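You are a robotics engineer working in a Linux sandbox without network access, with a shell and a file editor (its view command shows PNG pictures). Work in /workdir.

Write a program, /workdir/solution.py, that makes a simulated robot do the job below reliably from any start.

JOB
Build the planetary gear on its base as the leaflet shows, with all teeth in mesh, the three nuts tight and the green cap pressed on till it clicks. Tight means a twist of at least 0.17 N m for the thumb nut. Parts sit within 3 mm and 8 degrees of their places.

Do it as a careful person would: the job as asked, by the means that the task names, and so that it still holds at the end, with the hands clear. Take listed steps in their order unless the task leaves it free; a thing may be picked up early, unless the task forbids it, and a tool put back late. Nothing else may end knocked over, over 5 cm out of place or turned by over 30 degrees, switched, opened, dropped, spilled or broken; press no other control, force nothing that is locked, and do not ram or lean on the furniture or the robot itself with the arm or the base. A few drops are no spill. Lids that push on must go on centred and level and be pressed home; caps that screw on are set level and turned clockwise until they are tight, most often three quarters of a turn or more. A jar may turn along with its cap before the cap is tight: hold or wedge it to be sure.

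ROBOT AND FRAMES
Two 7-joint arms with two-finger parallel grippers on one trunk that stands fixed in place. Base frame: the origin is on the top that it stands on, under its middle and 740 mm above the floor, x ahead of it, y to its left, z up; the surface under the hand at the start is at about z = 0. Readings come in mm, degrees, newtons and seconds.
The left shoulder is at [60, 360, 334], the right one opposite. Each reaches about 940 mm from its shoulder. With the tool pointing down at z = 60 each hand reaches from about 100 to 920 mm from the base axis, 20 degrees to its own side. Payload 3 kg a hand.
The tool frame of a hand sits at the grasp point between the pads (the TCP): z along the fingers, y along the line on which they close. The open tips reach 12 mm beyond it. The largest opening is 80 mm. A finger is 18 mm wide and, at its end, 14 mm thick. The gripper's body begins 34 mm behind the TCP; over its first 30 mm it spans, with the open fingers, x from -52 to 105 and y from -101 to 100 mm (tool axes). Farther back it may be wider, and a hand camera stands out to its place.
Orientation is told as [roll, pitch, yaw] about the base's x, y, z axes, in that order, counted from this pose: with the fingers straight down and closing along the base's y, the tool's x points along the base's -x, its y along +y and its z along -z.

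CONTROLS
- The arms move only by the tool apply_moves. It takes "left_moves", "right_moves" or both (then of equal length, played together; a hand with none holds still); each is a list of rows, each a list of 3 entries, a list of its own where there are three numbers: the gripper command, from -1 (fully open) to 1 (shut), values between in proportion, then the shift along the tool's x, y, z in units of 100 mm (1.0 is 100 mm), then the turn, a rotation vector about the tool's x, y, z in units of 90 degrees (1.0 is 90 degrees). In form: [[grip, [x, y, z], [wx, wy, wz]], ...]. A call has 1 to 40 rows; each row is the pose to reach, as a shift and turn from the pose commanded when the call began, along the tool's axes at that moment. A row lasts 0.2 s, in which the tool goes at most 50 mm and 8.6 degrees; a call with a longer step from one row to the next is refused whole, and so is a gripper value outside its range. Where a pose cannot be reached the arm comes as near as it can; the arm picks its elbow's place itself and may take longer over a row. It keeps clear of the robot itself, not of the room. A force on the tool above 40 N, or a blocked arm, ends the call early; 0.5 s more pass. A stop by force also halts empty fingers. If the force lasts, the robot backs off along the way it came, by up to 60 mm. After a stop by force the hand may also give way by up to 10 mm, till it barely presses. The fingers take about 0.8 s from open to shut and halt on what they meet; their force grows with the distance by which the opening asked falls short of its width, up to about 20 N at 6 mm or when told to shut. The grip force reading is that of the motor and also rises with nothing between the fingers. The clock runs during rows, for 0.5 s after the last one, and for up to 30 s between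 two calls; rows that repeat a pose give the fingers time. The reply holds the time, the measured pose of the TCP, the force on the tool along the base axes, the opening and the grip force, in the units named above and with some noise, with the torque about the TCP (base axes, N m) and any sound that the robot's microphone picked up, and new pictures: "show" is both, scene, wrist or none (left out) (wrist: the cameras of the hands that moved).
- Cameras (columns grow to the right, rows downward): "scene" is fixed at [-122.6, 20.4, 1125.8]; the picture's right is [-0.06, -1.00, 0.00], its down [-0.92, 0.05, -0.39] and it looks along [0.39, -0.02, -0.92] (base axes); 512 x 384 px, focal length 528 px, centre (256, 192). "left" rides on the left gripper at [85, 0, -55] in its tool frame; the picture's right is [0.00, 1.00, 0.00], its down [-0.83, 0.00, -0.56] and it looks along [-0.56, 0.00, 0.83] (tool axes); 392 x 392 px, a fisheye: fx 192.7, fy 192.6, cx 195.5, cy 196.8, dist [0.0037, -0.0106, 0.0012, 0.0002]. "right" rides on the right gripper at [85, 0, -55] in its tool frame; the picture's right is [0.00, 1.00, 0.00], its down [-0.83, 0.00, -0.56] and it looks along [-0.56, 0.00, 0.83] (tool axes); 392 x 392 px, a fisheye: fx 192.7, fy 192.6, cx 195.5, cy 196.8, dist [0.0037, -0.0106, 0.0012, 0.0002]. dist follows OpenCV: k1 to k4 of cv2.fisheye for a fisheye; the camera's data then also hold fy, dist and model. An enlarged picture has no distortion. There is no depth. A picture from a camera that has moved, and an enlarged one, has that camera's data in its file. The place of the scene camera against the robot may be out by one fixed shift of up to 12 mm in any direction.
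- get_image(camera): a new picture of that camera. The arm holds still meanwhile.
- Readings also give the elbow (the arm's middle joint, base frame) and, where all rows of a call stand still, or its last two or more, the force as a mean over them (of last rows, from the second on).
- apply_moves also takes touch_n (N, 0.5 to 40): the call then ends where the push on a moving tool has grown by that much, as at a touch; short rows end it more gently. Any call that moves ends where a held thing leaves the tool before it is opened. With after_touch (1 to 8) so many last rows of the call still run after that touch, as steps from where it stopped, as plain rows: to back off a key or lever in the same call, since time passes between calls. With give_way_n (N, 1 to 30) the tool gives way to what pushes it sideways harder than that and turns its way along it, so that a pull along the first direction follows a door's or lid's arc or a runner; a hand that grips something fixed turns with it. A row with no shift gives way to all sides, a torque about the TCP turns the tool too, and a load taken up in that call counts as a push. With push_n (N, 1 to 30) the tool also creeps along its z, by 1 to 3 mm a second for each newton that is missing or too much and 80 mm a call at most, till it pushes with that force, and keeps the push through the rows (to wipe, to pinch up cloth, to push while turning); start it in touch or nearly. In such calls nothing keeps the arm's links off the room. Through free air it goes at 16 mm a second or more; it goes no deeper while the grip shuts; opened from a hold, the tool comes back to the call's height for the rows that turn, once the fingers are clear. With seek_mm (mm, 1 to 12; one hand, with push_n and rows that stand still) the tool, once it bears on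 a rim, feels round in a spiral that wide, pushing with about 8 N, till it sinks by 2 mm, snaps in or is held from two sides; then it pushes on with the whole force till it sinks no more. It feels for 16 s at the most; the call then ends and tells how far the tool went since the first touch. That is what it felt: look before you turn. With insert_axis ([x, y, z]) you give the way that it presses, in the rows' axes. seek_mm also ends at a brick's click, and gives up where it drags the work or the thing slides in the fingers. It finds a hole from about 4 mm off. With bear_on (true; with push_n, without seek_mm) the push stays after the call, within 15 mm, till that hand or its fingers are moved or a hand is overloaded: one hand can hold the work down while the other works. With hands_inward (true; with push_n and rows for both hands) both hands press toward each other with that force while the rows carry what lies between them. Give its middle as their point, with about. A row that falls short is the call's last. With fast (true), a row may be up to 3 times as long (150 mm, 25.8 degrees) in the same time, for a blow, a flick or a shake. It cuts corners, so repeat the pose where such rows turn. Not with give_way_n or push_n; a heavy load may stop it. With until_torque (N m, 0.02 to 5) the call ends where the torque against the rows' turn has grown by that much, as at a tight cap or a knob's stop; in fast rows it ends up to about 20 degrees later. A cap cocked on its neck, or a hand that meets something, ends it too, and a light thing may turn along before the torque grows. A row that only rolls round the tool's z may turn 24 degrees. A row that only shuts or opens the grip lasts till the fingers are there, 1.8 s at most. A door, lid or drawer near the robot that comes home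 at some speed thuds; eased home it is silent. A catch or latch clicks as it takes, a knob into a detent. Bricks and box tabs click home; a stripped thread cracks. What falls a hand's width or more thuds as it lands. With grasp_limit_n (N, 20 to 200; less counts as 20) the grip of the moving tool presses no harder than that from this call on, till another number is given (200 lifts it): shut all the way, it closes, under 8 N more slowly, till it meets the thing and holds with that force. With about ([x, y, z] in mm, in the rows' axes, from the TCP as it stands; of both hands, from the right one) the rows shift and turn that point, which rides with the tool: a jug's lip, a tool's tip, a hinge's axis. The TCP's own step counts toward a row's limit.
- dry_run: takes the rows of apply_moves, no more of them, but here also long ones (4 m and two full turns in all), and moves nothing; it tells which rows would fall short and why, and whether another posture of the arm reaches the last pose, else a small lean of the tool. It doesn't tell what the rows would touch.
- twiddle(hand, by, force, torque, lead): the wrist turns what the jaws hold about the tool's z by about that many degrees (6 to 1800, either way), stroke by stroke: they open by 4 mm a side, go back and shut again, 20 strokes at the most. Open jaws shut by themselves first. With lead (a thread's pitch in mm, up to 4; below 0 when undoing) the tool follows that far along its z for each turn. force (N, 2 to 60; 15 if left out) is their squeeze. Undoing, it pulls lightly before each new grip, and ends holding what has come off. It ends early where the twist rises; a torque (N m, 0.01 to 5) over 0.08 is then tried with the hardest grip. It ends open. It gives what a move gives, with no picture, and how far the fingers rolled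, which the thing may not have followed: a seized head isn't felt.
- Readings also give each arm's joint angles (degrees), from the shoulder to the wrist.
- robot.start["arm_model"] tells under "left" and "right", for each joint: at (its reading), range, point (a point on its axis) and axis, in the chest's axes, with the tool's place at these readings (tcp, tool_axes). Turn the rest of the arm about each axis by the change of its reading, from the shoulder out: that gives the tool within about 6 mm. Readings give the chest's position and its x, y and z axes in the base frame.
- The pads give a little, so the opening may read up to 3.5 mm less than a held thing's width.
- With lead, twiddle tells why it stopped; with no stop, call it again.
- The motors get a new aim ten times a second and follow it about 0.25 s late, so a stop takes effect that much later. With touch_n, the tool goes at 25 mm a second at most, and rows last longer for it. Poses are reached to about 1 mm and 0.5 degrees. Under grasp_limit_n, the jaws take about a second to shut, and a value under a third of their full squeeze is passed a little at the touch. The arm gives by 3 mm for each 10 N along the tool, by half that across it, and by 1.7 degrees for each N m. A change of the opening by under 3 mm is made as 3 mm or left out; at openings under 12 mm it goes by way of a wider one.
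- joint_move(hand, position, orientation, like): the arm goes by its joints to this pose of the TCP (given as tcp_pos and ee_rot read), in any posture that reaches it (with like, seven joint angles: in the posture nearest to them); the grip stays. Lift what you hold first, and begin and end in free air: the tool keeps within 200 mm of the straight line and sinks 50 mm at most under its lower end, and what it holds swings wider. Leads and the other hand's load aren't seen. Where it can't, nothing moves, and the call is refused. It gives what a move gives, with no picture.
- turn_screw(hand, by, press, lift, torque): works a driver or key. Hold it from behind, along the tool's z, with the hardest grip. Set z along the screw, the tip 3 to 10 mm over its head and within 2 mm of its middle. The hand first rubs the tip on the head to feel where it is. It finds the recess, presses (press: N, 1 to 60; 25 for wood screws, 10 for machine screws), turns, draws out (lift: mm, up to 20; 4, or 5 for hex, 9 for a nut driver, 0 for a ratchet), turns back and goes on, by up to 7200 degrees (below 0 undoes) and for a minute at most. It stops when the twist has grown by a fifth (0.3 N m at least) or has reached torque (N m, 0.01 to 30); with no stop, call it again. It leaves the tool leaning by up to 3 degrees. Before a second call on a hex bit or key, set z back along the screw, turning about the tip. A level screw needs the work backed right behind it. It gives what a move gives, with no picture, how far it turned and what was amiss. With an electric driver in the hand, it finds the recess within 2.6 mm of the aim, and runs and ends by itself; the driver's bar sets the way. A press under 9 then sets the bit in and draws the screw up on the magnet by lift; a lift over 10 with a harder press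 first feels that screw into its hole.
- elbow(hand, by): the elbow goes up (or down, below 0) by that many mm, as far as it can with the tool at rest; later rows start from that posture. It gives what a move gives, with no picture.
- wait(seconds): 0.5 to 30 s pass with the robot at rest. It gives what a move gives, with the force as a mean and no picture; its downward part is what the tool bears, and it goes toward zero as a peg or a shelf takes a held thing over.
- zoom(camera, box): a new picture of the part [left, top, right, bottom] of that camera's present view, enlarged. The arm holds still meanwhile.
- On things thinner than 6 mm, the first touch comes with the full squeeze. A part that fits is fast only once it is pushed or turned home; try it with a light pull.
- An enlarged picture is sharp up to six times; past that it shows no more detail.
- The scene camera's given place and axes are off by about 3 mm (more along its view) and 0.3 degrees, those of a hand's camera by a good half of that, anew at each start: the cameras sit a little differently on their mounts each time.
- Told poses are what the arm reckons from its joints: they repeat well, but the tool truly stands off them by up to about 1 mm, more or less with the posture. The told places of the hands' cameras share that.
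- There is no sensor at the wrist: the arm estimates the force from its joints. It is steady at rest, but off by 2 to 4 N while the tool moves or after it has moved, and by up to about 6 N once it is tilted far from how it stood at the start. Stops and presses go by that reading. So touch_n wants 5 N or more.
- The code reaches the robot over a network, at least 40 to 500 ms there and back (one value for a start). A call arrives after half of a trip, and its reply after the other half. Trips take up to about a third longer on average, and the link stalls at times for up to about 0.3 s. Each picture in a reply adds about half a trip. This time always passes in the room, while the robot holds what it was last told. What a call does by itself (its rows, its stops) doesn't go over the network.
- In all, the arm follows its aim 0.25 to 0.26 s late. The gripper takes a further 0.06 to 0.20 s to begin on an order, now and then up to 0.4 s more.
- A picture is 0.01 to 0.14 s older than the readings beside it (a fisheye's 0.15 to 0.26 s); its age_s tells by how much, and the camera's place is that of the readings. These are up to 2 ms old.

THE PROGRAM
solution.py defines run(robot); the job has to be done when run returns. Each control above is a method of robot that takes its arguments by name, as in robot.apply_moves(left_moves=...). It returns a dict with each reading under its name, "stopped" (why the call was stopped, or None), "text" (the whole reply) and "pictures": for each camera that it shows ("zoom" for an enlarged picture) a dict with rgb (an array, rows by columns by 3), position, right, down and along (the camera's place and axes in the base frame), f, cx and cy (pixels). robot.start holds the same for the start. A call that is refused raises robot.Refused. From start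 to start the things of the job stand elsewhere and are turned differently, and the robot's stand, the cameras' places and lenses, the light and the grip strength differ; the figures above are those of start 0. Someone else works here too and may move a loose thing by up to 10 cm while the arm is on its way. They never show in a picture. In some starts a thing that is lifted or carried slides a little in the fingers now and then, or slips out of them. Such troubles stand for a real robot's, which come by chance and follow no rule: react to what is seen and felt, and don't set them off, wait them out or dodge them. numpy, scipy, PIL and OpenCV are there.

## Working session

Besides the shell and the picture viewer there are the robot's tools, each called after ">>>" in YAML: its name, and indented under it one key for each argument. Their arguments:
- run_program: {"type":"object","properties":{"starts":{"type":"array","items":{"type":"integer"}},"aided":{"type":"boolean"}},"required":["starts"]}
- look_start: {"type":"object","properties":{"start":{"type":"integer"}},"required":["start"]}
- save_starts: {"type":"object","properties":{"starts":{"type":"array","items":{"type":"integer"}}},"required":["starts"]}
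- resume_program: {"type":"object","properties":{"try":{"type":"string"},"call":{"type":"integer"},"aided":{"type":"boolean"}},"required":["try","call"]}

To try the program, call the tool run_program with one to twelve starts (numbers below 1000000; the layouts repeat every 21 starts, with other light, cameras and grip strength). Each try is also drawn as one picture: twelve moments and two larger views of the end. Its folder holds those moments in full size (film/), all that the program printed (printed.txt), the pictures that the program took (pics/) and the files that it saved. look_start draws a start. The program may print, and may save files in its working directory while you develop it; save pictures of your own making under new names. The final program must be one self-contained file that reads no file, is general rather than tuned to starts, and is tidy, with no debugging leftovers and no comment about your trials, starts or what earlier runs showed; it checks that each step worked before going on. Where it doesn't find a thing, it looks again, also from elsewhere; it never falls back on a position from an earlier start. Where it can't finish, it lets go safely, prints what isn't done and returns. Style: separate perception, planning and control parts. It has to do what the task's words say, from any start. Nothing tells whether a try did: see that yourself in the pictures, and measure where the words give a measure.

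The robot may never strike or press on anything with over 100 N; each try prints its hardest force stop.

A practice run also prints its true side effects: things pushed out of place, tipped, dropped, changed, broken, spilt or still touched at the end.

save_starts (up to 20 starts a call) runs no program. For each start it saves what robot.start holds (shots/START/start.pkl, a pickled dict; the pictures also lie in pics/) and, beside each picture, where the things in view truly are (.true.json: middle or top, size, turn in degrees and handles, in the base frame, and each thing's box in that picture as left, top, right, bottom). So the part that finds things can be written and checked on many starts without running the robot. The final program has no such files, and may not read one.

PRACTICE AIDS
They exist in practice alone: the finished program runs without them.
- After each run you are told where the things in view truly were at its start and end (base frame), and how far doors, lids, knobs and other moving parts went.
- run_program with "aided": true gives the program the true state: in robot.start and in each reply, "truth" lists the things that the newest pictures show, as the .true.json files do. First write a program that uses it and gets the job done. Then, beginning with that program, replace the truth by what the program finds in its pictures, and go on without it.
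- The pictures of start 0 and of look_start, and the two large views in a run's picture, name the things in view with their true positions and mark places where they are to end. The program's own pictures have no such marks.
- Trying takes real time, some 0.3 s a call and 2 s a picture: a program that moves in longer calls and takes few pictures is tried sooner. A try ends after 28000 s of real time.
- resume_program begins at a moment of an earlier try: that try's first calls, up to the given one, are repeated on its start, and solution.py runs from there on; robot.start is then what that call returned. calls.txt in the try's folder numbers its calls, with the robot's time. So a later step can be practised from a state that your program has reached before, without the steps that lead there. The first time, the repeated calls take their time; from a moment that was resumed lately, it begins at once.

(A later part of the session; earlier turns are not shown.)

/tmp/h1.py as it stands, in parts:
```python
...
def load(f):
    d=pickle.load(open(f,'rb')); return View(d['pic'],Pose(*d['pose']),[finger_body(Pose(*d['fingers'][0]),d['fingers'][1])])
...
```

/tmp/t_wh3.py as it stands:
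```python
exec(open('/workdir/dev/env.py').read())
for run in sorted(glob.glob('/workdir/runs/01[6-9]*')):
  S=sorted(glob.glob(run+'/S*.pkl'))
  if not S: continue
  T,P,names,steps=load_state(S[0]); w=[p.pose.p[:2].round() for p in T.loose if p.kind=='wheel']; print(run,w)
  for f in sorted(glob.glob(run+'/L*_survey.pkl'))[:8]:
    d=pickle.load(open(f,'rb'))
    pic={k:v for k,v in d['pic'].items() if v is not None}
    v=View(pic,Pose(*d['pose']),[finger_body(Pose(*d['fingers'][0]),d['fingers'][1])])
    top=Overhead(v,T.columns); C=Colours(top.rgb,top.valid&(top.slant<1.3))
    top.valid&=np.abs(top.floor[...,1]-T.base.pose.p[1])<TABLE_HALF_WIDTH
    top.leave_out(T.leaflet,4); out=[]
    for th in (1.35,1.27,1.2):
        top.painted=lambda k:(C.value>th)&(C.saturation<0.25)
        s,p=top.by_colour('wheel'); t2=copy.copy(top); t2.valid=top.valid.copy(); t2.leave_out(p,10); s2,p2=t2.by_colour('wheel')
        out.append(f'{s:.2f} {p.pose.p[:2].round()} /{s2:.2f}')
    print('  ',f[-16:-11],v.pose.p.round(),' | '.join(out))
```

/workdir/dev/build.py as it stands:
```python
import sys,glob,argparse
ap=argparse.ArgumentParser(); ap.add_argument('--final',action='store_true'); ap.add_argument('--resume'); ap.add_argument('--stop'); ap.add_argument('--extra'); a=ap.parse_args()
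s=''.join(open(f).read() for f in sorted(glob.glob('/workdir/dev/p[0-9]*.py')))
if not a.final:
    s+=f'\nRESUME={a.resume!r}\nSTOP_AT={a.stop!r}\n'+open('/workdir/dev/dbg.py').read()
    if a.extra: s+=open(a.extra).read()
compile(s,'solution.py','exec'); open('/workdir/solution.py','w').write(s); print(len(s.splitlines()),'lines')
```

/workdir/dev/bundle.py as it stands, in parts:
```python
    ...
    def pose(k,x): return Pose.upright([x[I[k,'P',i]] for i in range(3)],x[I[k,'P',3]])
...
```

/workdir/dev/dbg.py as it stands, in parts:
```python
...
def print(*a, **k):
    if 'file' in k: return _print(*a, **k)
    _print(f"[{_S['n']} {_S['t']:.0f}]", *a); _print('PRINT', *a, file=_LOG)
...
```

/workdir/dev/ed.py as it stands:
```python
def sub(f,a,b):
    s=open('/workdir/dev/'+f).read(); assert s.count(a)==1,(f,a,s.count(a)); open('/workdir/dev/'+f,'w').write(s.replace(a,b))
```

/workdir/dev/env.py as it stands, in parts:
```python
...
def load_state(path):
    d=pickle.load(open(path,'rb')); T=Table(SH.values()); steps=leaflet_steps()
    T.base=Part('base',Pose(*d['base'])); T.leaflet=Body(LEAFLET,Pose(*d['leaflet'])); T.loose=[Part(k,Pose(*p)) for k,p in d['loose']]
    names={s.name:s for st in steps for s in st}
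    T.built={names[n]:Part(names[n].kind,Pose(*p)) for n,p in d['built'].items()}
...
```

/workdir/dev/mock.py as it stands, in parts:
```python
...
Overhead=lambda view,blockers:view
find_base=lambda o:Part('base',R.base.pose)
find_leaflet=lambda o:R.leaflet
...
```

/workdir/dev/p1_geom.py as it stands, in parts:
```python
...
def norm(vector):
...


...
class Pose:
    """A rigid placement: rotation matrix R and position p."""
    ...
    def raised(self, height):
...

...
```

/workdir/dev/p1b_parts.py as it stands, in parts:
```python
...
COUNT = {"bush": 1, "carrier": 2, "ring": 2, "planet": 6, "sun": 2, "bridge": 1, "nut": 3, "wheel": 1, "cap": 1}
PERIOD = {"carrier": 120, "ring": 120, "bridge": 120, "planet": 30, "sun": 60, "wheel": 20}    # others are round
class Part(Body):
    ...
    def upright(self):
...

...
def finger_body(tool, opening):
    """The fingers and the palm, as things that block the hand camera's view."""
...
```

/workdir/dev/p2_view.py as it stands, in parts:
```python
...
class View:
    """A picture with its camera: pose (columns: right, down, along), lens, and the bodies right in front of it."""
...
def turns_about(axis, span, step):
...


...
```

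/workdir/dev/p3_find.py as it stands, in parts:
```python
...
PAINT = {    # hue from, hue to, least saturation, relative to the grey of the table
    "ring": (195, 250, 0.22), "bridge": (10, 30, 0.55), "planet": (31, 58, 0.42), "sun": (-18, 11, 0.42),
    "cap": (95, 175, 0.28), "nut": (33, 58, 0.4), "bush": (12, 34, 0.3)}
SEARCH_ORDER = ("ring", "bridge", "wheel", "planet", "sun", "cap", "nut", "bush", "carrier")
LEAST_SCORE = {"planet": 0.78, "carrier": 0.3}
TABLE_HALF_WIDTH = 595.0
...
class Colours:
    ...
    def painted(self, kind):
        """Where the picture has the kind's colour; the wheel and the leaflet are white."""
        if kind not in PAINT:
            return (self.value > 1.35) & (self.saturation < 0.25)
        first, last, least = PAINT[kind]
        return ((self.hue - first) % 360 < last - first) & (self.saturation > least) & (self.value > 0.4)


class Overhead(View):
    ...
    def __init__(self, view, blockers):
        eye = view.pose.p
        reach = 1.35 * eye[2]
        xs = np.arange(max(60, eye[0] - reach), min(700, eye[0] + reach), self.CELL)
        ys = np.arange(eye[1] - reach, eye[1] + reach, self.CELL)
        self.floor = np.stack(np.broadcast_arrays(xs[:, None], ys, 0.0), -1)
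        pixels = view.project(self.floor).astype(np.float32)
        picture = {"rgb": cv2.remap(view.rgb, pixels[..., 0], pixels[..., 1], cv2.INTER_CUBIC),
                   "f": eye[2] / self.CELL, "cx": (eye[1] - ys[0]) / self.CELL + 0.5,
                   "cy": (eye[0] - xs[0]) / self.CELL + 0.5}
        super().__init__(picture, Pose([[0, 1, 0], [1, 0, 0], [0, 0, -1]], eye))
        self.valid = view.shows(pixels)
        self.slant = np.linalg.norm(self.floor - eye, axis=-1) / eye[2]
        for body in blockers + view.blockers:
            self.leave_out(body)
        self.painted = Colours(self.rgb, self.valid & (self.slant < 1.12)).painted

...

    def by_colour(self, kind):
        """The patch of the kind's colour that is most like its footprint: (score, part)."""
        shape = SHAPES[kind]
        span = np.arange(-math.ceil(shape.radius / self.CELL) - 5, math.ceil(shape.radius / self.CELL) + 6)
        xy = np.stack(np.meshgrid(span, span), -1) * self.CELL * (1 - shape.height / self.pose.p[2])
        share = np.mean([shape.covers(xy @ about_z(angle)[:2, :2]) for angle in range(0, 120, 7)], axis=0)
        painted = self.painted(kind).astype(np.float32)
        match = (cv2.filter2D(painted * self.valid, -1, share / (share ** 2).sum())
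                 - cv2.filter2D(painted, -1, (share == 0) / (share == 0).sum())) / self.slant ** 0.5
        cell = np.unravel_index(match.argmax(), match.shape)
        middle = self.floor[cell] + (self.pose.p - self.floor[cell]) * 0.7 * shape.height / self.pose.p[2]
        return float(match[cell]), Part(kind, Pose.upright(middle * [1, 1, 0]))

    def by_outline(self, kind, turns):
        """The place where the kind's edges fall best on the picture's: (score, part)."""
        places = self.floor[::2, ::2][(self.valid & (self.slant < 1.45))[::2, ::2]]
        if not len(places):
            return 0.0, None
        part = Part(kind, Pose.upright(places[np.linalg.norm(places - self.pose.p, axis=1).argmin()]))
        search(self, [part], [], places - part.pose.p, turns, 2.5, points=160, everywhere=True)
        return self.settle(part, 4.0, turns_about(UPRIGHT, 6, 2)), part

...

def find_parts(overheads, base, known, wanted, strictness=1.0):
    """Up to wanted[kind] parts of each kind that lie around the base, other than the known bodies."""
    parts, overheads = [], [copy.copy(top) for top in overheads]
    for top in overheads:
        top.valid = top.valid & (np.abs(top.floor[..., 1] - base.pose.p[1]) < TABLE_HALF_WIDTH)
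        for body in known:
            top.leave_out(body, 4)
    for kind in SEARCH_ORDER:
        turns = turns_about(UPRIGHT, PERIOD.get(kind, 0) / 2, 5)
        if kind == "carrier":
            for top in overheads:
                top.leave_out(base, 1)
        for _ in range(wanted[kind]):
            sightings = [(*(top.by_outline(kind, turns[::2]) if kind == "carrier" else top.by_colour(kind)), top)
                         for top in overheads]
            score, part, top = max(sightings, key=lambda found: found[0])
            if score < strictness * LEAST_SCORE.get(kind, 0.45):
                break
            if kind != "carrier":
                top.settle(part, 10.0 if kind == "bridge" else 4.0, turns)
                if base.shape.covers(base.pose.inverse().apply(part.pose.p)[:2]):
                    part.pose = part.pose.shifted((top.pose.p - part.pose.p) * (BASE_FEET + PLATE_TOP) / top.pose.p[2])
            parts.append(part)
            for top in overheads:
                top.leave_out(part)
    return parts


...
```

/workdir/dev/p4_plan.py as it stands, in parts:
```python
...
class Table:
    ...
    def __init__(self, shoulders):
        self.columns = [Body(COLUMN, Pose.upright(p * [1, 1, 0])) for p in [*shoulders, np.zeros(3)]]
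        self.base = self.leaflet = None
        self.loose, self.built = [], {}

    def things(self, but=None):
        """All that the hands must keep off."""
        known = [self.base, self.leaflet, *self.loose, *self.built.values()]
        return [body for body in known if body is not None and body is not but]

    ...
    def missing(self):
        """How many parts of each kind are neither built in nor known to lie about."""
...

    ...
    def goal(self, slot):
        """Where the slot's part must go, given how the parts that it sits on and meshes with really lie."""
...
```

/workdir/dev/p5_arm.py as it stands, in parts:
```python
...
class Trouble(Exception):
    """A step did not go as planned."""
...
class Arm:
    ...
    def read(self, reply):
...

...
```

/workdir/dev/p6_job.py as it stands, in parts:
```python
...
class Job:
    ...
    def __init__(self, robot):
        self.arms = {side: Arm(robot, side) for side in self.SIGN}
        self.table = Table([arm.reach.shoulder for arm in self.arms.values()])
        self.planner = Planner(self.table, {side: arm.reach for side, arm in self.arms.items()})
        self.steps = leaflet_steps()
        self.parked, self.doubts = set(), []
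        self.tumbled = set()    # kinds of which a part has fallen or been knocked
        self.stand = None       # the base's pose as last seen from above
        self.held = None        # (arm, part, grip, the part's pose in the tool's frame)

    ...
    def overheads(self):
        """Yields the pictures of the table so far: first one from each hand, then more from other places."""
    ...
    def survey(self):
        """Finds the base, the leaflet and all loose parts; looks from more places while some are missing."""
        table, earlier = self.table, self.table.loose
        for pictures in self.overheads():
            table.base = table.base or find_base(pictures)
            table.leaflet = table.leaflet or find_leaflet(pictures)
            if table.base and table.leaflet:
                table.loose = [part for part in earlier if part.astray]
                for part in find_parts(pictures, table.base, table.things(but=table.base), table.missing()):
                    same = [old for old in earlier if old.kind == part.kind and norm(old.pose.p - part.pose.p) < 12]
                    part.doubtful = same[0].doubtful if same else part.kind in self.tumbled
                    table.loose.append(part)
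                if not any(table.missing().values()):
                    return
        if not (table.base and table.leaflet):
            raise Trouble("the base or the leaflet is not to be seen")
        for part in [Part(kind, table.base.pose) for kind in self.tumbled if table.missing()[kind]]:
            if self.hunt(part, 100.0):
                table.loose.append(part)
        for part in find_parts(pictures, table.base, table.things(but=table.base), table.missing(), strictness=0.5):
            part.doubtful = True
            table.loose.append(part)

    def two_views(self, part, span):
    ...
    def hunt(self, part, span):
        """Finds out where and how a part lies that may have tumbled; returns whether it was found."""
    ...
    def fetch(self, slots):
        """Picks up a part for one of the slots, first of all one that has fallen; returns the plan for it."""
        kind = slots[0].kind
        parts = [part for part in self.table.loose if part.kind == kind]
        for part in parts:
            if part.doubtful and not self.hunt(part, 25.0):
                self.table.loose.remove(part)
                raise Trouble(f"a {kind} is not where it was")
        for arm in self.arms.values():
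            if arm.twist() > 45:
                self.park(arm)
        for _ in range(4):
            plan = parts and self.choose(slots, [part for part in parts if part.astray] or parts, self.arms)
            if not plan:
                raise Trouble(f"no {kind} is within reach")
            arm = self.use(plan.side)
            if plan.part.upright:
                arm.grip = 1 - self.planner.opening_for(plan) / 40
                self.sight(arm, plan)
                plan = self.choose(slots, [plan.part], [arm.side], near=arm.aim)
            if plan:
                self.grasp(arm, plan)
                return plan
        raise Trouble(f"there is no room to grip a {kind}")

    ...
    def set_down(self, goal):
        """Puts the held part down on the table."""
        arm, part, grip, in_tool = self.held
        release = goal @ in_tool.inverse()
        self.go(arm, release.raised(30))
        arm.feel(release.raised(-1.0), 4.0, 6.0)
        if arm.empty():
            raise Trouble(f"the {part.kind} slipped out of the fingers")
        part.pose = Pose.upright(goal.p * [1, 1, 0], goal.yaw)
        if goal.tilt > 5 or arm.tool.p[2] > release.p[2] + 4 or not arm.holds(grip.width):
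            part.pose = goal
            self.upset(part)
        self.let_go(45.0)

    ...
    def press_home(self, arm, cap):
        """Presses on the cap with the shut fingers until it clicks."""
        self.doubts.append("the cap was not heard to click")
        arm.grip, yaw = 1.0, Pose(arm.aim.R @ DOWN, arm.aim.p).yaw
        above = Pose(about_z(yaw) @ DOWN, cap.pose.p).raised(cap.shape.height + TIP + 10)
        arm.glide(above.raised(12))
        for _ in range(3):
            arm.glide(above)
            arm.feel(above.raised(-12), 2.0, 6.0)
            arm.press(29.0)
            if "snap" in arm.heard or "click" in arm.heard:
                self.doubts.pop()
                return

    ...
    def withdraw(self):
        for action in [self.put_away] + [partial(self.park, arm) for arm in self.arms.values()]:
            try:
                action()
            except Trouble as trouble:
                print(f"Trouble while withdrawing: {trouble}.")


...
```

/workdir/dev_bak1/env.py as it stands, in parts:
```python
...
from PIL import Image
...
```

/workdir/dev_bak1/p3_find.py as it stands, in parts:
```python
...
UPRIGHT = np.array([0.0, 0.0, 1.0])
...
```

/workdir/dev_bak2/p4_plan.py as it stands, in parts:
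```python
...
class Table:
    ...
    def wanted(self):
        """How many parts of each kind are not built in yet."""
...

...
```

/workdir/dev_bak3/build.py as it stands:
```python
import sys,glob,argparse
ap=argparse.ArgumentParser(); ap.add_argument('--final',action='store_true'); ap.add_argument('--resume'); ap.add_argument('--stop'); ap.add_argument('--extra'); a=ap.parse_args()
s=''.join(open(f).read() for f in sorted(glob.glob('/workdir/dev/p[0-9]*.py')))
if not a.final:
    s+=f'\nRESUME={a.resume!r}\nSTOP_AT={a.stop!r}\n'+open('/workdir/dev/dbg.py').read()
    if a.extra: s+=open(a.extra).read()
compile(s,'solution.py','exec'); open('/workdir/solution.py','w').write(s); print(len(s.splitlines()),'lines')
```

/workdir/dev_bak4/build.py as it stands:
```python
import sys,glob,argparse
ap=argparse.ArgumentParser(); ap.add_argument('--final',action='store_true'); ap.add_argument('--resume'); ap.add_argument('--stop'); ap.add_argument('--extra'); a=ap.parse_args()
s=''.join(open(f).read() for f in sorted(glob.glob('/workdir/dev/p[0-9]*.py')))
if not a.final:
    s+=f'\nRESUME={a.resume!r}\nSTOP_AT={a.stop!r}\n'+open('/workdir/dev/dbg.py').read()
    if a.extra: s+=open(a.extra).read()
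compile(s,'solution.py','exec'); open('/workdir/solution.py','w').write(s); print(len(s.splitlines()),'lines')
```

```bash
cd /workdir/dev; python3 - <<'E'
s=open('/tmp/t_wh3.py').read()
s=s.replace("for th in (1.35,1.27,1.2):","loc=np.clip(cv2.medianBlur(np.clip(C.value*100,0,255).astype(np.uint8),91)/100,0.9,1.3)\n    for th in (1.3,1.22,1.15):").replace("C.value>th","C.value>th*loc")
open('/tmp/t_wh4.py','w').write(s)
E
python3 /tmp/t_wh4.py
```

```text
/workdir/runs/016_start13 [array([564., 280.])]
   L0005 [369. 301. 409.] 0.82 [566. 280.] /0.03 | 0.79 [566. 280.] /0.30 | 0.78 [564. 280.] /0.78
   L0006 [ 370. -302.  409.] 0.29 [360. 122.] /0.06 | 0.32 [362. 122.] /0.22 | 0.54 [ 208. -242.] /0.36
   L0606 [369. 300. 410.] 0.84 [298. 126.] /0.00 | 0.84 [298. 126.] /0.00 | 0.82 [298. 126.] /0.09
   L0607 [ 370. -301.  409.] 0.68 [300. 145.] /0.02 | 0.69 [300. 145.] /0.03 | 0.67 [300. 145.] /0.04
/workdir/runs/017_start25 [array([376., 134.])]
   L0005 [368. 300. 411.] 0.84 [376. 132.] /0.03 | 0.82 [376. 132.] /0.25 | 0.81 [376. 132.] /0.48
   L0006 [ 367. -300.  413.] 0.68 [376. 145.] /0.24 | 0.68 [376. 143.] /0.28 | 0.68 [376. 143.] /0.63
   L0055 [368. 301. 411.] 0.84 [376. 131.] /0.31 | 0.83 [376. 131.] /0.35 | 0.81 [376. 131.] /0.51
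   L0056 [ 368. -299.  413.] 0.70 [376. 145.] /0.27 | 0.69 [376. 145.] /0.27 | 0.68 [376. 145.] /0.63
   L0067 [368. 300. 411.] 0.84 [376. 132.] /0.31 | 0.83 [376. 132.] /0.35 | 0.82 [376. 132.] /0.45
   L0068 [ 369. -299.  413.] 0.70 [376. 144.] /0.26 | 0.70 [376. 144.] /0.28 | 0.68 [376. 144.] /0.66
   L0078 [368. 300. 411.] 0.83 [376. 131.] /0.31 | 0.82 [376. 131.] /0.34 | 0.81 [376. 131.] /0.48
   L0079 [ 368. -299.  413.] 0.70 [376. 145.] /0.27 | 0.70 [376. 145.] /0.28 | 0.69 [376. 145.] /0.67
/workdir/runs/017_start29 [array([459., 242.])]
   L0005 [369. 303. 415.] 0.85 [460. 241.] /0.14 | 0.85 [460. 241.] /0.16 | 0.84 [460. 241.] /0.17
   L0006 [ 370. -298.  410.] 0.26 [387.  91.] /0.01 | 0.30 [389.  90.] /0.04 | 0.56 [ 309. -244.] /0.34
   L0120 [369. 303. 414.] 0.85 [458. 242.] /0.03 | 0.86 [458. 242.] /0.10 | 0.84 [458. 242.] /0.13
   L0121 [ 369. -298.  410.] 0.46 [ 288. -114.] /0.01 | 0.48 [ 288. -114.] /0.13 | 0.48 [ 288. -112.] /0.29
   L0505 [367. 301. 414.] 0.85 [459. 241.] /0.03 | 0.84 [459. 241.] /0.11 | 0.84 [459. 241.] /0.14
   L0506 [ 370. -297.  411.] 0.00 [313. -71.] /0.00 | 0.01 [  90. -269.] /0.01 | 0.01 [311. -69.] /0.00
   L0509 [367.  12. 294.] 0.70 [459. 248.] /0.04 | 0.73 [459. 250.] /0.04 | 0.72 [459. 250.] /0.04
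   L0554 [369. 304. 414.] 0.83 [460. 240.] /0.05 | 0.84 [460. 240.] /0.13 | 0.84 [460. 240.] /0.15
/workdir/runs/017_start31 [array([502., 356.])]
   L0005 [369. 298. 413.] 0.85 [503. 356.] /0.03 | 0.83 [503. 356.] /0.16 | 0.82 [503. 356.] /0.51
   L0006 [ 368. -299.  409.] 0.33 [334. 196.] /0.18 | 0.34 [334. 196.] /0.28 | 0.36 [ 433. -117.] /0.35
   L0492 [369. 298. 414.] 0.84 [503. 358.] /0.03 | 0.83 [503. 358.] /0.15 | 0.83 [503. 358.] /0.14
   L0493 [ 370. -299.  409.] 0.02 [  92. -288.] /0.00 | 0.03 [  90. -277.] /0.01 | 0.09 [319. 205.] /0.01
   L0496 [369. 298. 414.] 0.85 [503. 356.] /0.03 | 0.84 [503. 356.] /0.15 | 0.83 [503. 356.] /0.13
   L0497 [ 370. -299.  409.] 0.02 [  92. -288.] /0.00 | 0.03 [  90. -279.] /0.01 | 0.04 [320. 203.] /0.01
   L0500 [369. 298. 414.] 0.85 [503. 356.] /0.05 | 0.84 [503. 358.] /0.16 | 0.83 [503. 358.] /0.13
   L0501 [ 370. -299.  409.] 0.02 [  92. -288.] /0.00 | 0.02 [  90. -279.] /0.01 | 0.03 [311. 224.] /0.01
/workdir/runs/017_start39 [array([541., 254.])]
   L0005 [369. 301. 413.] 0.83 [541. 254.] /0.02 | 0.81 [541. 254.] /0.20 | 0.79 [541. 254.] /0.59
   L0006 [ 368. -300.  411.] 0.20 [404. 198.] /0.06 | 0.24 [406. 200.] /0.23 | 0.57 [ 197. -246.] /0.32
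   L0377 [369. 302. 411.] 0.82 [541. 253.] /0.03 | 0.81 [543. 253.] /0.04 | 0.80 [543. 253.] /0.05
   L0378 [ 369. -300.  412.] 0.10 [288.   8.] /0.02 | 0.17 [290.  10.] /0.03 | 0.20 [292.  12.] /0.05
   L0400 [369. 301. 411.] 0.83 [541. 254.] /0.02 | 0.83 [541. 254.] /0.03 | 0.80 [541. 254.] /0.04
   L0401 [ 368. -301.  411.] 0.12 [288.   8.] /0.03 | 0.17 [290.  10.] /0.04 | 0.20 [292.  12.] /0.05
/workdir/runs/018_start48 [array([542., 371.])]
   L0003 [368. 299. 413.] 0.83 [543. 372.] /0.03 | 0.81 [543. 372.] /0.12 | 0.79 [543. 372.] /0.29
   L0004 [ 369. -301.  410.] 0.15 [408. 183.] /0.07 | 0.36 [ 200. -234.] /0.22 | 0.66 [ 193. -228.] /0.61
   L0223 [367. 299. 413.] 0.83 [543. 371.] /0.04 | 0.82 [543. 371.] /0.11 | 0.81 [543. 371.] /0.29
   L0224 [ 370. -301.  410.] 0.37 [284. -11.] /0.17 | 0.40 [282.  -9.] /0.24 | 0.64 [ 195. -228.] /0.42
   L0422 [367. 298. 412.] 0.81 [543. 371.] /0.22 | 0.80 [543. 371.] /0.27 | 0.79 [545. 371.] /0.25
   L0423 [ 369. -301.  411.] 0.39 [294.  19.] /0.03 | 0.39 [294.  19.] /0.04 | 0.38 [292.  19.] /0.06
   L0462 [367. 298. 413.] 0.80 [543. 369.] /0.20 | 0.80 [543. 369.] /0.28 | 0.78 [543. 369.] /0.27
   L0463 [ 369. -302.  410.] 0.40 [294.  22.] /0.03 | 0.40 [294.  22.] /0.05 | 0.39 [294.  24.] /0.07
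/workdir/runs/019_start105 [array([466., 368.])]
   L0004 [370. 300. 410.] 0.87 [467. 369.] /0.03 | 0.86 [467. 369.] /0.05 | 0.84 [467. 369.] /0.51
   L0005 [ 369. -299.  411.] 0.32 [374. 184.] /0.20 | 0.35 [374. 182.] /0.27 | 0.36 [378. 184.] /0.35
/workdir/runs/019_start108 [array([557., 345.])]
   L0004 [370. 300. 410.] 0.80 [559. 346.] /0.13 | 0.80 [559. 346.] /0.17 | 0.78 [559. 346.] /0.14
   L0005 [ 369. -300.  410.] 0.20 [418. 181.] /0.11 | 0.26 [ 378. -170.] /0.26 | 0.32 [ 376. -168.] /0.31
   L0058 [370. 302. 411.] 0.27 [463. 349.] /0.14 | 0.30 [461. 353.] /0.18 | 0.33 [461. 353.] /0.16
   L0059 [ 368. -299.  410.] 0.18 [418. 181.] /0.06 | 0.25 [419. 177.] /0.12 | 0.29 [419. 176.] /0.26
   L0062 [370. 111. 291.] 0.10 [458. 365.] /0.08 | 0.19 [ 295. -107.] /0.12 | 0.53 [ 292. -124.] /0.41
   L0066 [ 367. -130.  289.] 0.26 [418. 175.] /0.04 | 0.30 [418. 175.] /0.13 | 0.48 [ 165. -190.] /0.34
   L0069 [390. 410. 301.] 0.37 [463. 349.] /0.01 | 0.41 [463. 349.] /0.07 | 0.47 [463. 349.] /0.32
   L0072 [ 388. -430.  300.] 0.33 [ 381. -176.] /0.01 | 0.35 [ 381. -176.] /0.10 | 0.36 [ 382. -173.] /0.36
/workdir/runs/019_start114 [array([321., 351.])]
   L0005 [368. 301. 410.] 0.84 [320. 351.] /0.08 | 0.86 [320. 351.] /0.26 | 0.87 [320. 351.] /0.34
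   L0006 [ 368. -300.  413.] 0.32 [360. 230.] /0.13 | 0.32 [360. 232.] /0.27 | 0.35 [336. 232.] /0.33
   L0502 [367. 301. 410.] 0.85 [322. 351.] /0.02 | 0.87 [322. 351.] /0.02 | 0.87 [322. 351.] /0.02
   L0503 [ 368. -299.  413.] 0.03 [309. 161.] /0.02 | 0.04 [311. 162.] /0.03 | 0.13 [269. 225.] /0.05
   L0608 [366. 302. 410.] 0.85 [322. 351.] /0.01 | 0.87 [322. 351.] /0.02 | 0.87 [322. 351.] /0.02
   L0609 [ 369. -300.  412.] 0.04 [240. 126.] /0.03 | 0.04 [233. 132.] /0.03 | 0.07 [263. 216.] /0.05
/workdir/runs/019_start120 [array([516., 360.])]
   L0004 [370. 300. 408.] 0.82 [517. 360.] /0.04 | 0.82 [519. 360.] /0.35 | 0.80 [519. 360.] /0.65
   L0005 [ 371. -301.  410.] 0.27 [393. 180.] /0.18 | 0.30 [ 362. -173.] /0.29 | 0.56 [ 189. -256.] /0.45
   L0121 [369. 300. 410.] 0.82 [517. 359.] /0.16 | 0.82 [517. 359.] /0.32 | 0.80 [517. 359.] /0.67
   L0122 [ 369. -300.  411.] 0.38 [290.   8.] /0.27 | 0.39 [290.   8.] /0.29 | 0.39 [290.   8.] /0.34
```

```bash
cd /workdir/dev; cat > /tmp/e10.py <<'E'
from ed import sub
sub('p3_find.py','LEAST_SCORE = {"planet": 0.78, "carrier": 0.3}','LEAST_SCORE = {"planet": 0.78, "wheel": 0.52, "carrier": 0.3}')
sub('p3_find.py','''        """Where the picture has the kind's colour; the wheel and the leaflet are white."""
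        if kind not in PAINT:
''','''        """Where the picture has the kind's colour; the leaflet is white, the wheel lighter than the table around it."""
        if kind == "wheel":
            around = cv2.medianBlur(np.clip(100 * self.value, 90, 130).astype(np.uint8), 91) / 100
            return (self.value > 1.3 * around) & (self.saturation < 0.25)
        if kind not in PAINT:
''')
sub('p3_find.py','self.valid & (self.slant < 1.12)','self.valid & (self.slant < 1.3)')
sub('p3_find.py','''    def by_colour(self, kind):
''','''    def away_from(self, parts):
        """Which cells lie outside the reach of all the parts."""
        outside = [np.linalg.norm(self.floor - part.pose.p, axis=-1) > part.shape.radius + 5 for part in parts]
        return np.all(outside, axis=0)

    def by_colour(self, kind, mirages):
''')
sub('p3_find.py','''        cell = np.unravel_index(match.argmax(), match.shape)
''','''        cell = np.unravel_index((match * self.away_from(mirages)).argmax(), match.shape)
''')
sub('p3_find.py','''    def by_outline(self, kind, turns):''','''    def by_outline(self, kind, turns, mirages=()):''')
sub('p3_find.py','(self.valid & (self.slant < 1.45))[::2, ::2]','(self.valid & (self.slant < 1.45) & self.away_from(mirages))[::2, ::2]')
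sub('p3_find.py','''def find_parts(overheads, base, known, wanted, strictness=1.0):
    """Up to wanted[kind] parts of each kind that lie around the base, other than the known bodies."""
''','''def find_parts(overheads, base, known, wanted, mirages, strictness=1.0):
    """Up to wanted[kind] parts of each kind that lie around the base, other than the known bodies
    and the mirages: finds that a closer look did not bear out."""
''')
sub('p3_find.py','''        turns = turns_about(UPRIGHT, PERIOD.get(kind, 0) / 2, 5)
        if kind == "carrier":''','''        turns = turns_about(UPRIGHT, PERIOD.get(kind, 0) / 2, 5)
        false = [mirage for mirage in mirages if mirage.kind == kind]
        if kind == "carrier":''')
sub('p3_find.py','''            sightings = [(*(top.by_outline(kind, turns[::2]) if kind == "carrier" else top.by_colour(kind)), top)
                         for top in overheads]
''','''            sightings = [(*(top.by_outline(kind, turns[::2], false) if kind == "carrier" else top.by_colour(kind, false)),
                          top) for top in overheads]
''')
sub('p6_job.py','''        self.stand = None       # the base''','''        self.mirages = []       # the last few finds that a closer look did not bear out
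        self.stand = None       # the base''')
sub('p6_job.py','''        table, earlier = self.table, self.table.loose
        for pictures in self.overheads():
''','''        def finds(strictness):
            return find_parts(pictures, table.base, table.things(but=table.base), table.missing(), self.mirages, strictness)

        table, earlier = self.table, self.table.loose
        for pictures in self.overheads():
''')
sub('p6_job.py','''                table.loose = [part for part in earlier if part.astray]
                for part in find_parts(pictures, table.base, table.things(but=table.base), table.missing()):
''','''                table.loose, table.felt = [part for part in earlier if part.astray], []
                for part in finds(strictness=1.0):
''')
sub('p6_job.py','''        for part in find_parts(pictures, table.base, table.things(but=table.base), table.missing(), strictness=0.5):
            part.doubtful = True
            table.loose.append(part)
''','''        for part in finds(strictness=0.5):
            part.doubtful = True
            table.loose.append(part)
        self.mirages = [mirage for mirage in self.mirages if not table.missing()[mirage.kind]]
''')
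sub('p6_job.py','''            if part.doubtful and not self.hunt(part, 25.0):
                self.table.loose.remove(part)
''','''            supposed = Part(kind, part.pose)
            if part.doubtful and not self.hunt(part, 25.0):
                self.table.loose.remove(part)
                self.mirages = self.mirages[-2:] + [supposed]
''')
sub('p6_job.py','''            raise Trouble(f"the {part.kind} slipped out of the fingers")
        part.pose = Pose.upright(goal.p * [1, 1, 0], goal.yaw)
''','''            raise Trouble(f"the {part.kind} slipped out of the fingers")
        if arm.tool.p[2] > release.p[2] + 7 and not self.table.felt:
            self.table.felt.append(Part("wheel", Pose.upright(goal.p * [1, 1, 0])))
            raise Trouble(f"something lies where the {part.kind} was to be put down")
        part.pose = Pose.upright(goal.p * [1, 1, 0], goal.yaw)
''')
sub('p6_job.py','above.raised(-12), 2.0, 6.0','above.raised(-15), 2.0, 6.0')
sub('p6_job.py','for action in [self.put_away] + [','for action in [self.put_away] * 2 + [')
sub('p4_plan.py','''        self.loose, self.built = [], {}
''','''        self.loose, self.built = [], {}
        self.felt = []    # stand-ins for things that were felt where none had been seen
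''')
sub('p4_plan.py','known = [self.base, self.leaflet, *self.loose, *self.built.values()]','known = [self.base, self.leaflet, *self.loose, *self.felt, *self.built.values()]')
E
PYTHONPATH=. python3 /tmp/e10.py; grep -n "find_parts\|by_colour" *.py | grep -v "^p[0-9]"; sed -n 120,200p dbg.py; cat p1b_parts.py
```

```text
mock.py:81:def find_parts(o,base,known,wanted,strictness=1):
t_plan.py:13:    T.loose=find_parts(tops,T.base,[T.leaflet],T.wanted())
v4.py:17:    parts=find_parts(tops,{k:n+1 for k,n in COUNT.items()}); t4=time.time()
    held = job.held and (job.held[0].side, t.loose.index(job.held[1]), (_P(job.held[2].pose), job.held[2].width, job.held[2].lean), _P(job.held[3]))
    _pk.dump(dict(n=_S['n'], arms={s: dict(aim=_P(a.aim), tool=_P(a.tool), grip=a.grip, opening=a.opening, model=a.model, joints=a.joints, mount=_P(a.camera.mount), sample=dict(a.camera.sample), shoulder=a.reach.shoulder) for s, a in job.arms.items()},
                  base=_P(t.base.pose), leaflet=t.leaflet and _P(t.leaflet.pose), loose=[(p.kind, _P(p.pose)) for p in t.loose], built={s.name: _P(p.pose) for s, p in t.built.items()}, parked=job.parked, stands={'a': _P(job.stand)}, held=held),
             open(f"S{_S['n']:04d}.pkl", 'wb'))
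@_wrap(Job, 'fill')
def _(f, self, slots):
    _dump(self); _log('=== FILL', [s.name for s in slots], 'WALL', round((_time.time() - _T0) / 60, 1), 'cpu', round(_time.process_time()))
    if STOP_AT and slots[0].name.startswith(STOP_AT): raise SystemExit
    f(self, slots)
def _restore(robot, path):
    d = _pk.load(open(path, 'rb')); job = Job.__new__(Job); job.arms = {}; _S['n'] = d['n']
    for s, a in d['arms'].items():
        arm = job.arms[s] = Arm.__new__(Arm); cam = arm.camera = Camera.__new__(Camera)
        arm.robot = cam.robot = robot; arm.side = cam.side = s
        arm.aim, arm.tool, arm.grip, arm.opening, arm.reach = Pose(*a['aim']), Pose(*a['tool']), a['grip'], a['opening'], Reach(a['shoulder'])
        cam.mount, cam.sample = Pose(*a['mount']), a['sample']
        arm.model = a.get('model') or _pk.load(open('/workdir/shots/9/start.pkl', 'rb'))['arm_model'][s]; arm.joints = robot.start[s + '_joint angles']; arm.heard = ''; arm.lately = arm.tool
    _A = Arm; globals()['Arm'] = lambda r, s: job.arms[s]
    job.__init__(robot); globals()['Arm'] = _A
    t = job.table; t.base = Part('base', Pose(*d['base'])); t.leaflet = Body(LEAFLET, Pose(*d['leaflet']))
    t.loose = [Part(k, Pose(*p)) for k, p in d['loose']]
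    names = {s.name: s for step in job.steps for s in step}
    t.built = {names[n]: Part(names[n].kind, Pose(*p)) for n, p in d['built'].items()}
    job.parked, job.stand = d['parked'], Pose(*list(d['stands'].values())[0]); job.stand.p[2] = 2.0
    return job
@_wrap(Job, '__init__')
def _(f, self, robot):
    _S['job'] = self; f(self, robot)
    _log('MOUNT', {s: a.camera.mount.p for s, a in self.arms.items()})
_run = run
def run(robot):
    robot = _Proxy(robot)
    try:
        if RESUME:
            job = _restore(robot, RESUME)
            if 'experiment' in globals(): experiment(job, robot)
            else:
                for step in job.steps:
                    if any(slot not in job.table.built for slot in step): job.work_through(step)
                job.withdraw()
        else: _run(robot)
    except SystemExit: print('stopped for practice')
    except Exception: print(_tb.format_exc())


def thrice(make):
    return [make(angle) for angle in (0, 120, 240)]


# Every part stands on z = 0 of its own frame, with a tooth, arm, lug or flat on its x axis.
PIN_CIRCLE, POST_CIRCLE = 36.0, 74.0
PLATE_TOP, POST_TOP, STAGE_HEIGHT = 12.0, 88.0, 25.0
BASE_FEET, TOOTH_HEIGHT = 2.25, 10.0
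GEAR = [Prism(circle(14.5, count=48), 0.0, 10.0),
        Prism(toothed([(13.5, 2.0), (17.5, 2.3), (20.35, 1.03)], 12), 1.2, 8.8),
        Prism(toothed([(13.5, 1.2), (19.9, 0.3)], 12), 0.2, 9.8, seen=False)]


def carrier_outline():
    corner = [(39 + 6 * math.sin(a), -2 - 6 * math.cos(a)) for a in np.linspace(0, np.pi / 2, 5)]
    hub = [polar(14.1, angle)[:2] for angle in np.linspace(34.6, 85.4, 6)]
    return repeated(corner + [(x, -y) for x, y in corner[::-1]] + hub, 3)


def lug(angle, height):
    centre = polar(POST_CIRCLE, angle)
    return Prism(circle(9.5, centre), 0.0, height, [circle(3.55, centre)], 0.5)


def post(angle):
    centre = polar(POST_CIRCLE, angle)
    return [Prism(circle(2.92, centre), PLATE_TOP, 70.5), Prism(circle(3.1, centre), 70.5, POST_TOP, bevel=1.0)]


SHAPES = {
    "base": Shape([Prism(rectangle(-80.1, 98.1, -89.9, 89.9), 0.0, PLATE_TOP, bevel=1.0),
                   Prism(circle(7.4), PLATE_TOP, 25.8, bevel=1.0)] + sum(thrice(post), [])
                  + [Prism(circle(5.0, (x, y), 16), PLATE_TOP, 14.1) for x in (-68.3, 86.2) for y in (-78, 78)], 2.0),
    "bush": Shape([Prism(circle(14.0), 0.0, 9.0, [circle(7.8)], 0.6)]),
    "carrier": Shape([Prism(carrier_outline(), 0.0, 5.0, [hexagon(15.5)])]
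                     + thrice(lambda a: Prism(circle(4.0, polar(PIN_CIRCLE, a)), 5.0, 22.0, bevel=2.0))),
    "ring": Shape([Prism(circle(66.05, count=144), 15.0, 25.0, [circle(57.2, count=144)]),
                   Prism(circle(60.0), 16.0, 23.8, [toothed([(52.0, 3.15), (58.0, 1.3)], 36) @ about_z(5)[:2, :2].T])]
                  + thrice(lambda a: lug(a, 25.0)), 2.5),
    "planet": Shape(GEAR + [Prism(circle(9.0), 10.0, 18.0, [circle(4.3)], 0.6)]),
    "sun": Shape(GEAR + [Prism(circle(12.0), 10.0, 19.8, bevel=0.6), Prism(hexagon(15.0), 19.8, 24.9, bevel=0.4)]),
    "bridge": Shape([Prism(circle(22.0), 10.2, 15.0, [circle(14.2)])]
                    + thrice(lambda a: Prism(rectangle(17, 68, -8.05, 8.05) @ about_z(a)[:2, :2].T, 10.2, 15.0))
                    + thrice(lambda a: lug(a, 15.0)), 2.0),
    "nut": Shape([Prism(circle(12.25), 4.0, 13.2, [circle(3.45)], 0.5), Prism(circle(7.5), 0.0, 4.0, [circle(3.45)])]),
    "wheel": Shape([Prism(circle(25.85), 16.0, 28.0, [circle(7.65)], 0.5), Prism(circle(13.8), 0.0, 16.0)]),
    "cap": Shape([Prism(circle(10.8), 5.3, 15.3, bevel=0.8), Prism(circle(6.7), 0.0, 5.3)], 1.0),
}
LEAFLET = Shape([Prism(rectangle(0, 302, -211, 211), -3.0, 0.0, seen=False)])
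LEAFLET_LEAN = Pose(rotation([0, -60, 0]), [0, 0, 4])
COLUMN = Shape([Prism(circle(80.0, count=32), 0.0, 330.0, seen=False)])
COUNT = {"bush": 1, "carrier": 2, "ring": 2, "planet": 6, "sun": 2, "bridge": 1, "nut": 3, "wheel": 1, "cap": 1}
PERIOD = {"carrier": 120, "ring": 120, "bridge": 120, "planet": 30, "sun": 60, "wheel": 20}    # others are round


class Part(Body):
    def __init__(self, kind, pose):
        super().__init__(SHAPES[kind], pose)
        self.kind = kind
        self.doubtful = False    # whether it may have tumbled since it was last seen

    @property
    def middle(self):
        return self.pose.apply(self.shape.height / 2 * UPRIGHT)

    @property
    def upright(self):
        return self.pose.tilt < 1.0

    @property
    def astray(self):
        """Whether it does not simply stand on the table."""
        return not self.upright or self.pose.p[2] > 1.0


# The hand, in its tool frame (z along the fingers).
TIP = 12.0
DOWN = np.diag([-1.0, 1.0, -1.0])


def hand_boxes(opening):
    """Boxes (x0, x1, y0, y1, lowest z) that enclose the hand; each runs on up to the wrist."""
    half = opening / 2
    boxes = [(-20, 20, -102, 102, -34), (-52, -26, -17, 17, -38), (70, 106, -12, 12, -44),
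             (20, 72, -5, 5, -66), (-55, 55, -55, 55, -98)]
    for side in (-1, 1):
        boxes += [(-9, 9, *sorted((side * half, side * (half + 14.5))), TIP),
                  (-12, 12, *sorted((side * half, side * (half + 27))), -8)]
    return np.array(boxes, float)


def finger_body(tool, opening):
    """The fingers and the palm, as things that block the hand camera's view."""
    half = opening / 2
    prisms = [Prism(rectangle(-20, 20, -102, 102), -60, -32, seen=False)]
    for side in (-1, 1):
        prisms += [Prism(rectangle(-10, 10, *sorted((side * (half - 0.7), side * (half + 15)))), -10, TIP, seen=False),
                   Prism(rectangle(-13, 13, *sorted((side * (half + 1), side * (half + 28)))), -32, -3, seen=False)]
    return Body(Shape(prisms), tool)


class PadOutline:
    """The edges of the wide open pads that the hand camera sees, as (y, z) ends in the plane x = 9."""

    SEGMENTS = [((49.3, 8.0), (49.3, -3.5)), ((48.0, -6.3), (41.0, -12.5)),
                ((41.5, 9.7), (48.0, 9.7)), ((34.5, -14.3), (38.0, -14.3))]
    prisms = ()

    def edges(self, eye):
        points, tangents = [], []
        for (first, last), side in itertools.product(self.SEGMENTS, (-1, 1)):
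            first, last = (np.array([9.0, side * y, z]) for y, z in (first, last))
            count = round(norm(last - first) / 0.7)
            points.append(np.linspace(first, last, count))
            tangents.append(np.tile((last - first) / norm(last - first), (count, 1)))
        return np.array([np.vstack(points), np.vstack(tangents), np.vstack(points)])
```

```bash
cd /workdir/dev; sed -i 's/def find_parts(o,base,known,wanted,strictness=1):/def find_parts(o,base,known,wanted,mirages,strictness=1):/' mock.py; cat > /tmp/t_sv.py <<'E'
exec(open('/workdir/dev/env.py').read())
for run in sorted(glob.glob('/workdir/runs/01[6-9]*')):
  S=sorted(glob.glob(run+'/S*.pkl'))
  if not S: continue
  T,P,names,steps=load_state(S[0]); tops=[]
  for f in sorted(glob.glob(run+'/L*_survey.pkl'))[:2]:
    d=pickle.load(open(f,'rb'))
    pic={k:v for k,v in d['pic'].items() if v is not None}
    tops.append(Overhead(View(pic,Pose(*d['pose']),[finger_body(Pose(*d['fingers'][0]),d['fingers'][1])]),T.columns))
  base=find_base(tops); leaf=find_leaflet(tops)
  parts=find_parts(tops,base,[leaf],COUNT,[])
  err=[min(norm(p.pose.p-q.pose.p) for q in T.loose if q.kind==p.kind) for p in parts]
  print(run,len(parts),len(T.loose),np.round(max(err),1),base.pose.p-T.base.pose.p,leaf.pose.p-T.leaflet.pose.p)
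p2=find_parts(tops,base,[leaf],COUNT,[p for p in parts if p.kind in('carrier','nut')][::2]); print([p.kind for p in p2])
E
python3 /tmp/t_sv.py & python3 mock.py 0 8 --slip 0.25 --tumble 0.5; wait
```

```text
== layout 0
Trouble: the left arm was stopped: the held thing left the tool.
Trouble: the left arm was stopped: the held thing left the tool.
Trouble: the left arm was stopped: the held thing left the tool.
Trouble: the right arm was stopped: the held thing left the tool.
Trouble: the left arm was stopped: the held thing left the tool.
The gear is built.
   sim 1369s calls 526 cpu 128 worst (3.5, 'carrier 1', array([286.,   8.,  60.])) ['relay planet', 'relay planet', 'relay planet', 'relay planet', 'relay planet', 'relay planet', 'relay planet']
== layout 8
Trouble: the right arm was stopped: the held thing left the tool.
Trouble: the right arm was stopped: the held thing left the tool.
Trouble: the left arm was stopped: the held thing left the tool.
Trouble: the left arm was stopped: the held thing left the tool.
The gear is built.
   sim 1295s calls 493 cpu 40 worst (2.1, 'ring 2', array([ 349., -127.,   79.])) ['relay ring', 'relay planet', 'relay planet', 'relay wheel', 'relay wheel']
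/workdir/runs/016_start13 19 19 0.9 [-0.1   2.57  0.27] [0. 5. 0.]
/workdir/runs/017_start25 19 19 0.1 [-2.19  1.87  0.9 ] [0. 0. 0.]
/workdir/runs/017_start29 19 19 0.1 [-1.29  4.06  0.22] [0. 5. 0.]
/workdir/runs/017_start31 19 19 0.0 [1.45 0.39 0.48] [0. 0. 0.]
/workdir/runs/017_start39 19 19 1.0 [-2.77  2.58  0.78] [0. 0. 0.]
/workdir/runs/018_start48 19 19 0.0 [-1.8   1.76  0.6 ] [0. 0. 0.]
/workdir/runs/019_start105 19 19 1.9 [0.72 1.15 0.23] [0. 0. 0.]
/workdir/runs/019_start108 19 19 0.1 [-2.09 -1.71  0.04] [ 0. -5.  0.]
/workdir/runs/019_start114 19 19 0.0 [-1.14  0.08  0.09] [0. 0. 0.]
/workdir/runs/019_start120 19 19 0.1 [-0.81  1.15  0.16] [0. 0. 0.]
['ring', 'ring', 'bridge', 'wheel', 'planet', 'planet', 'planet', 'planet', 'planet', 'planet', 'sun', 'sun', 'cap', 'nut', 'bush', 'carrier']
```

```bash
cd /workdir/dev; python3 build.py --extra x_drops.py; rm -rf ../dev_bak5; mkdir ../dev_bak5; cp *.py ../dev_bak5/
```

```text
2271 lines
```

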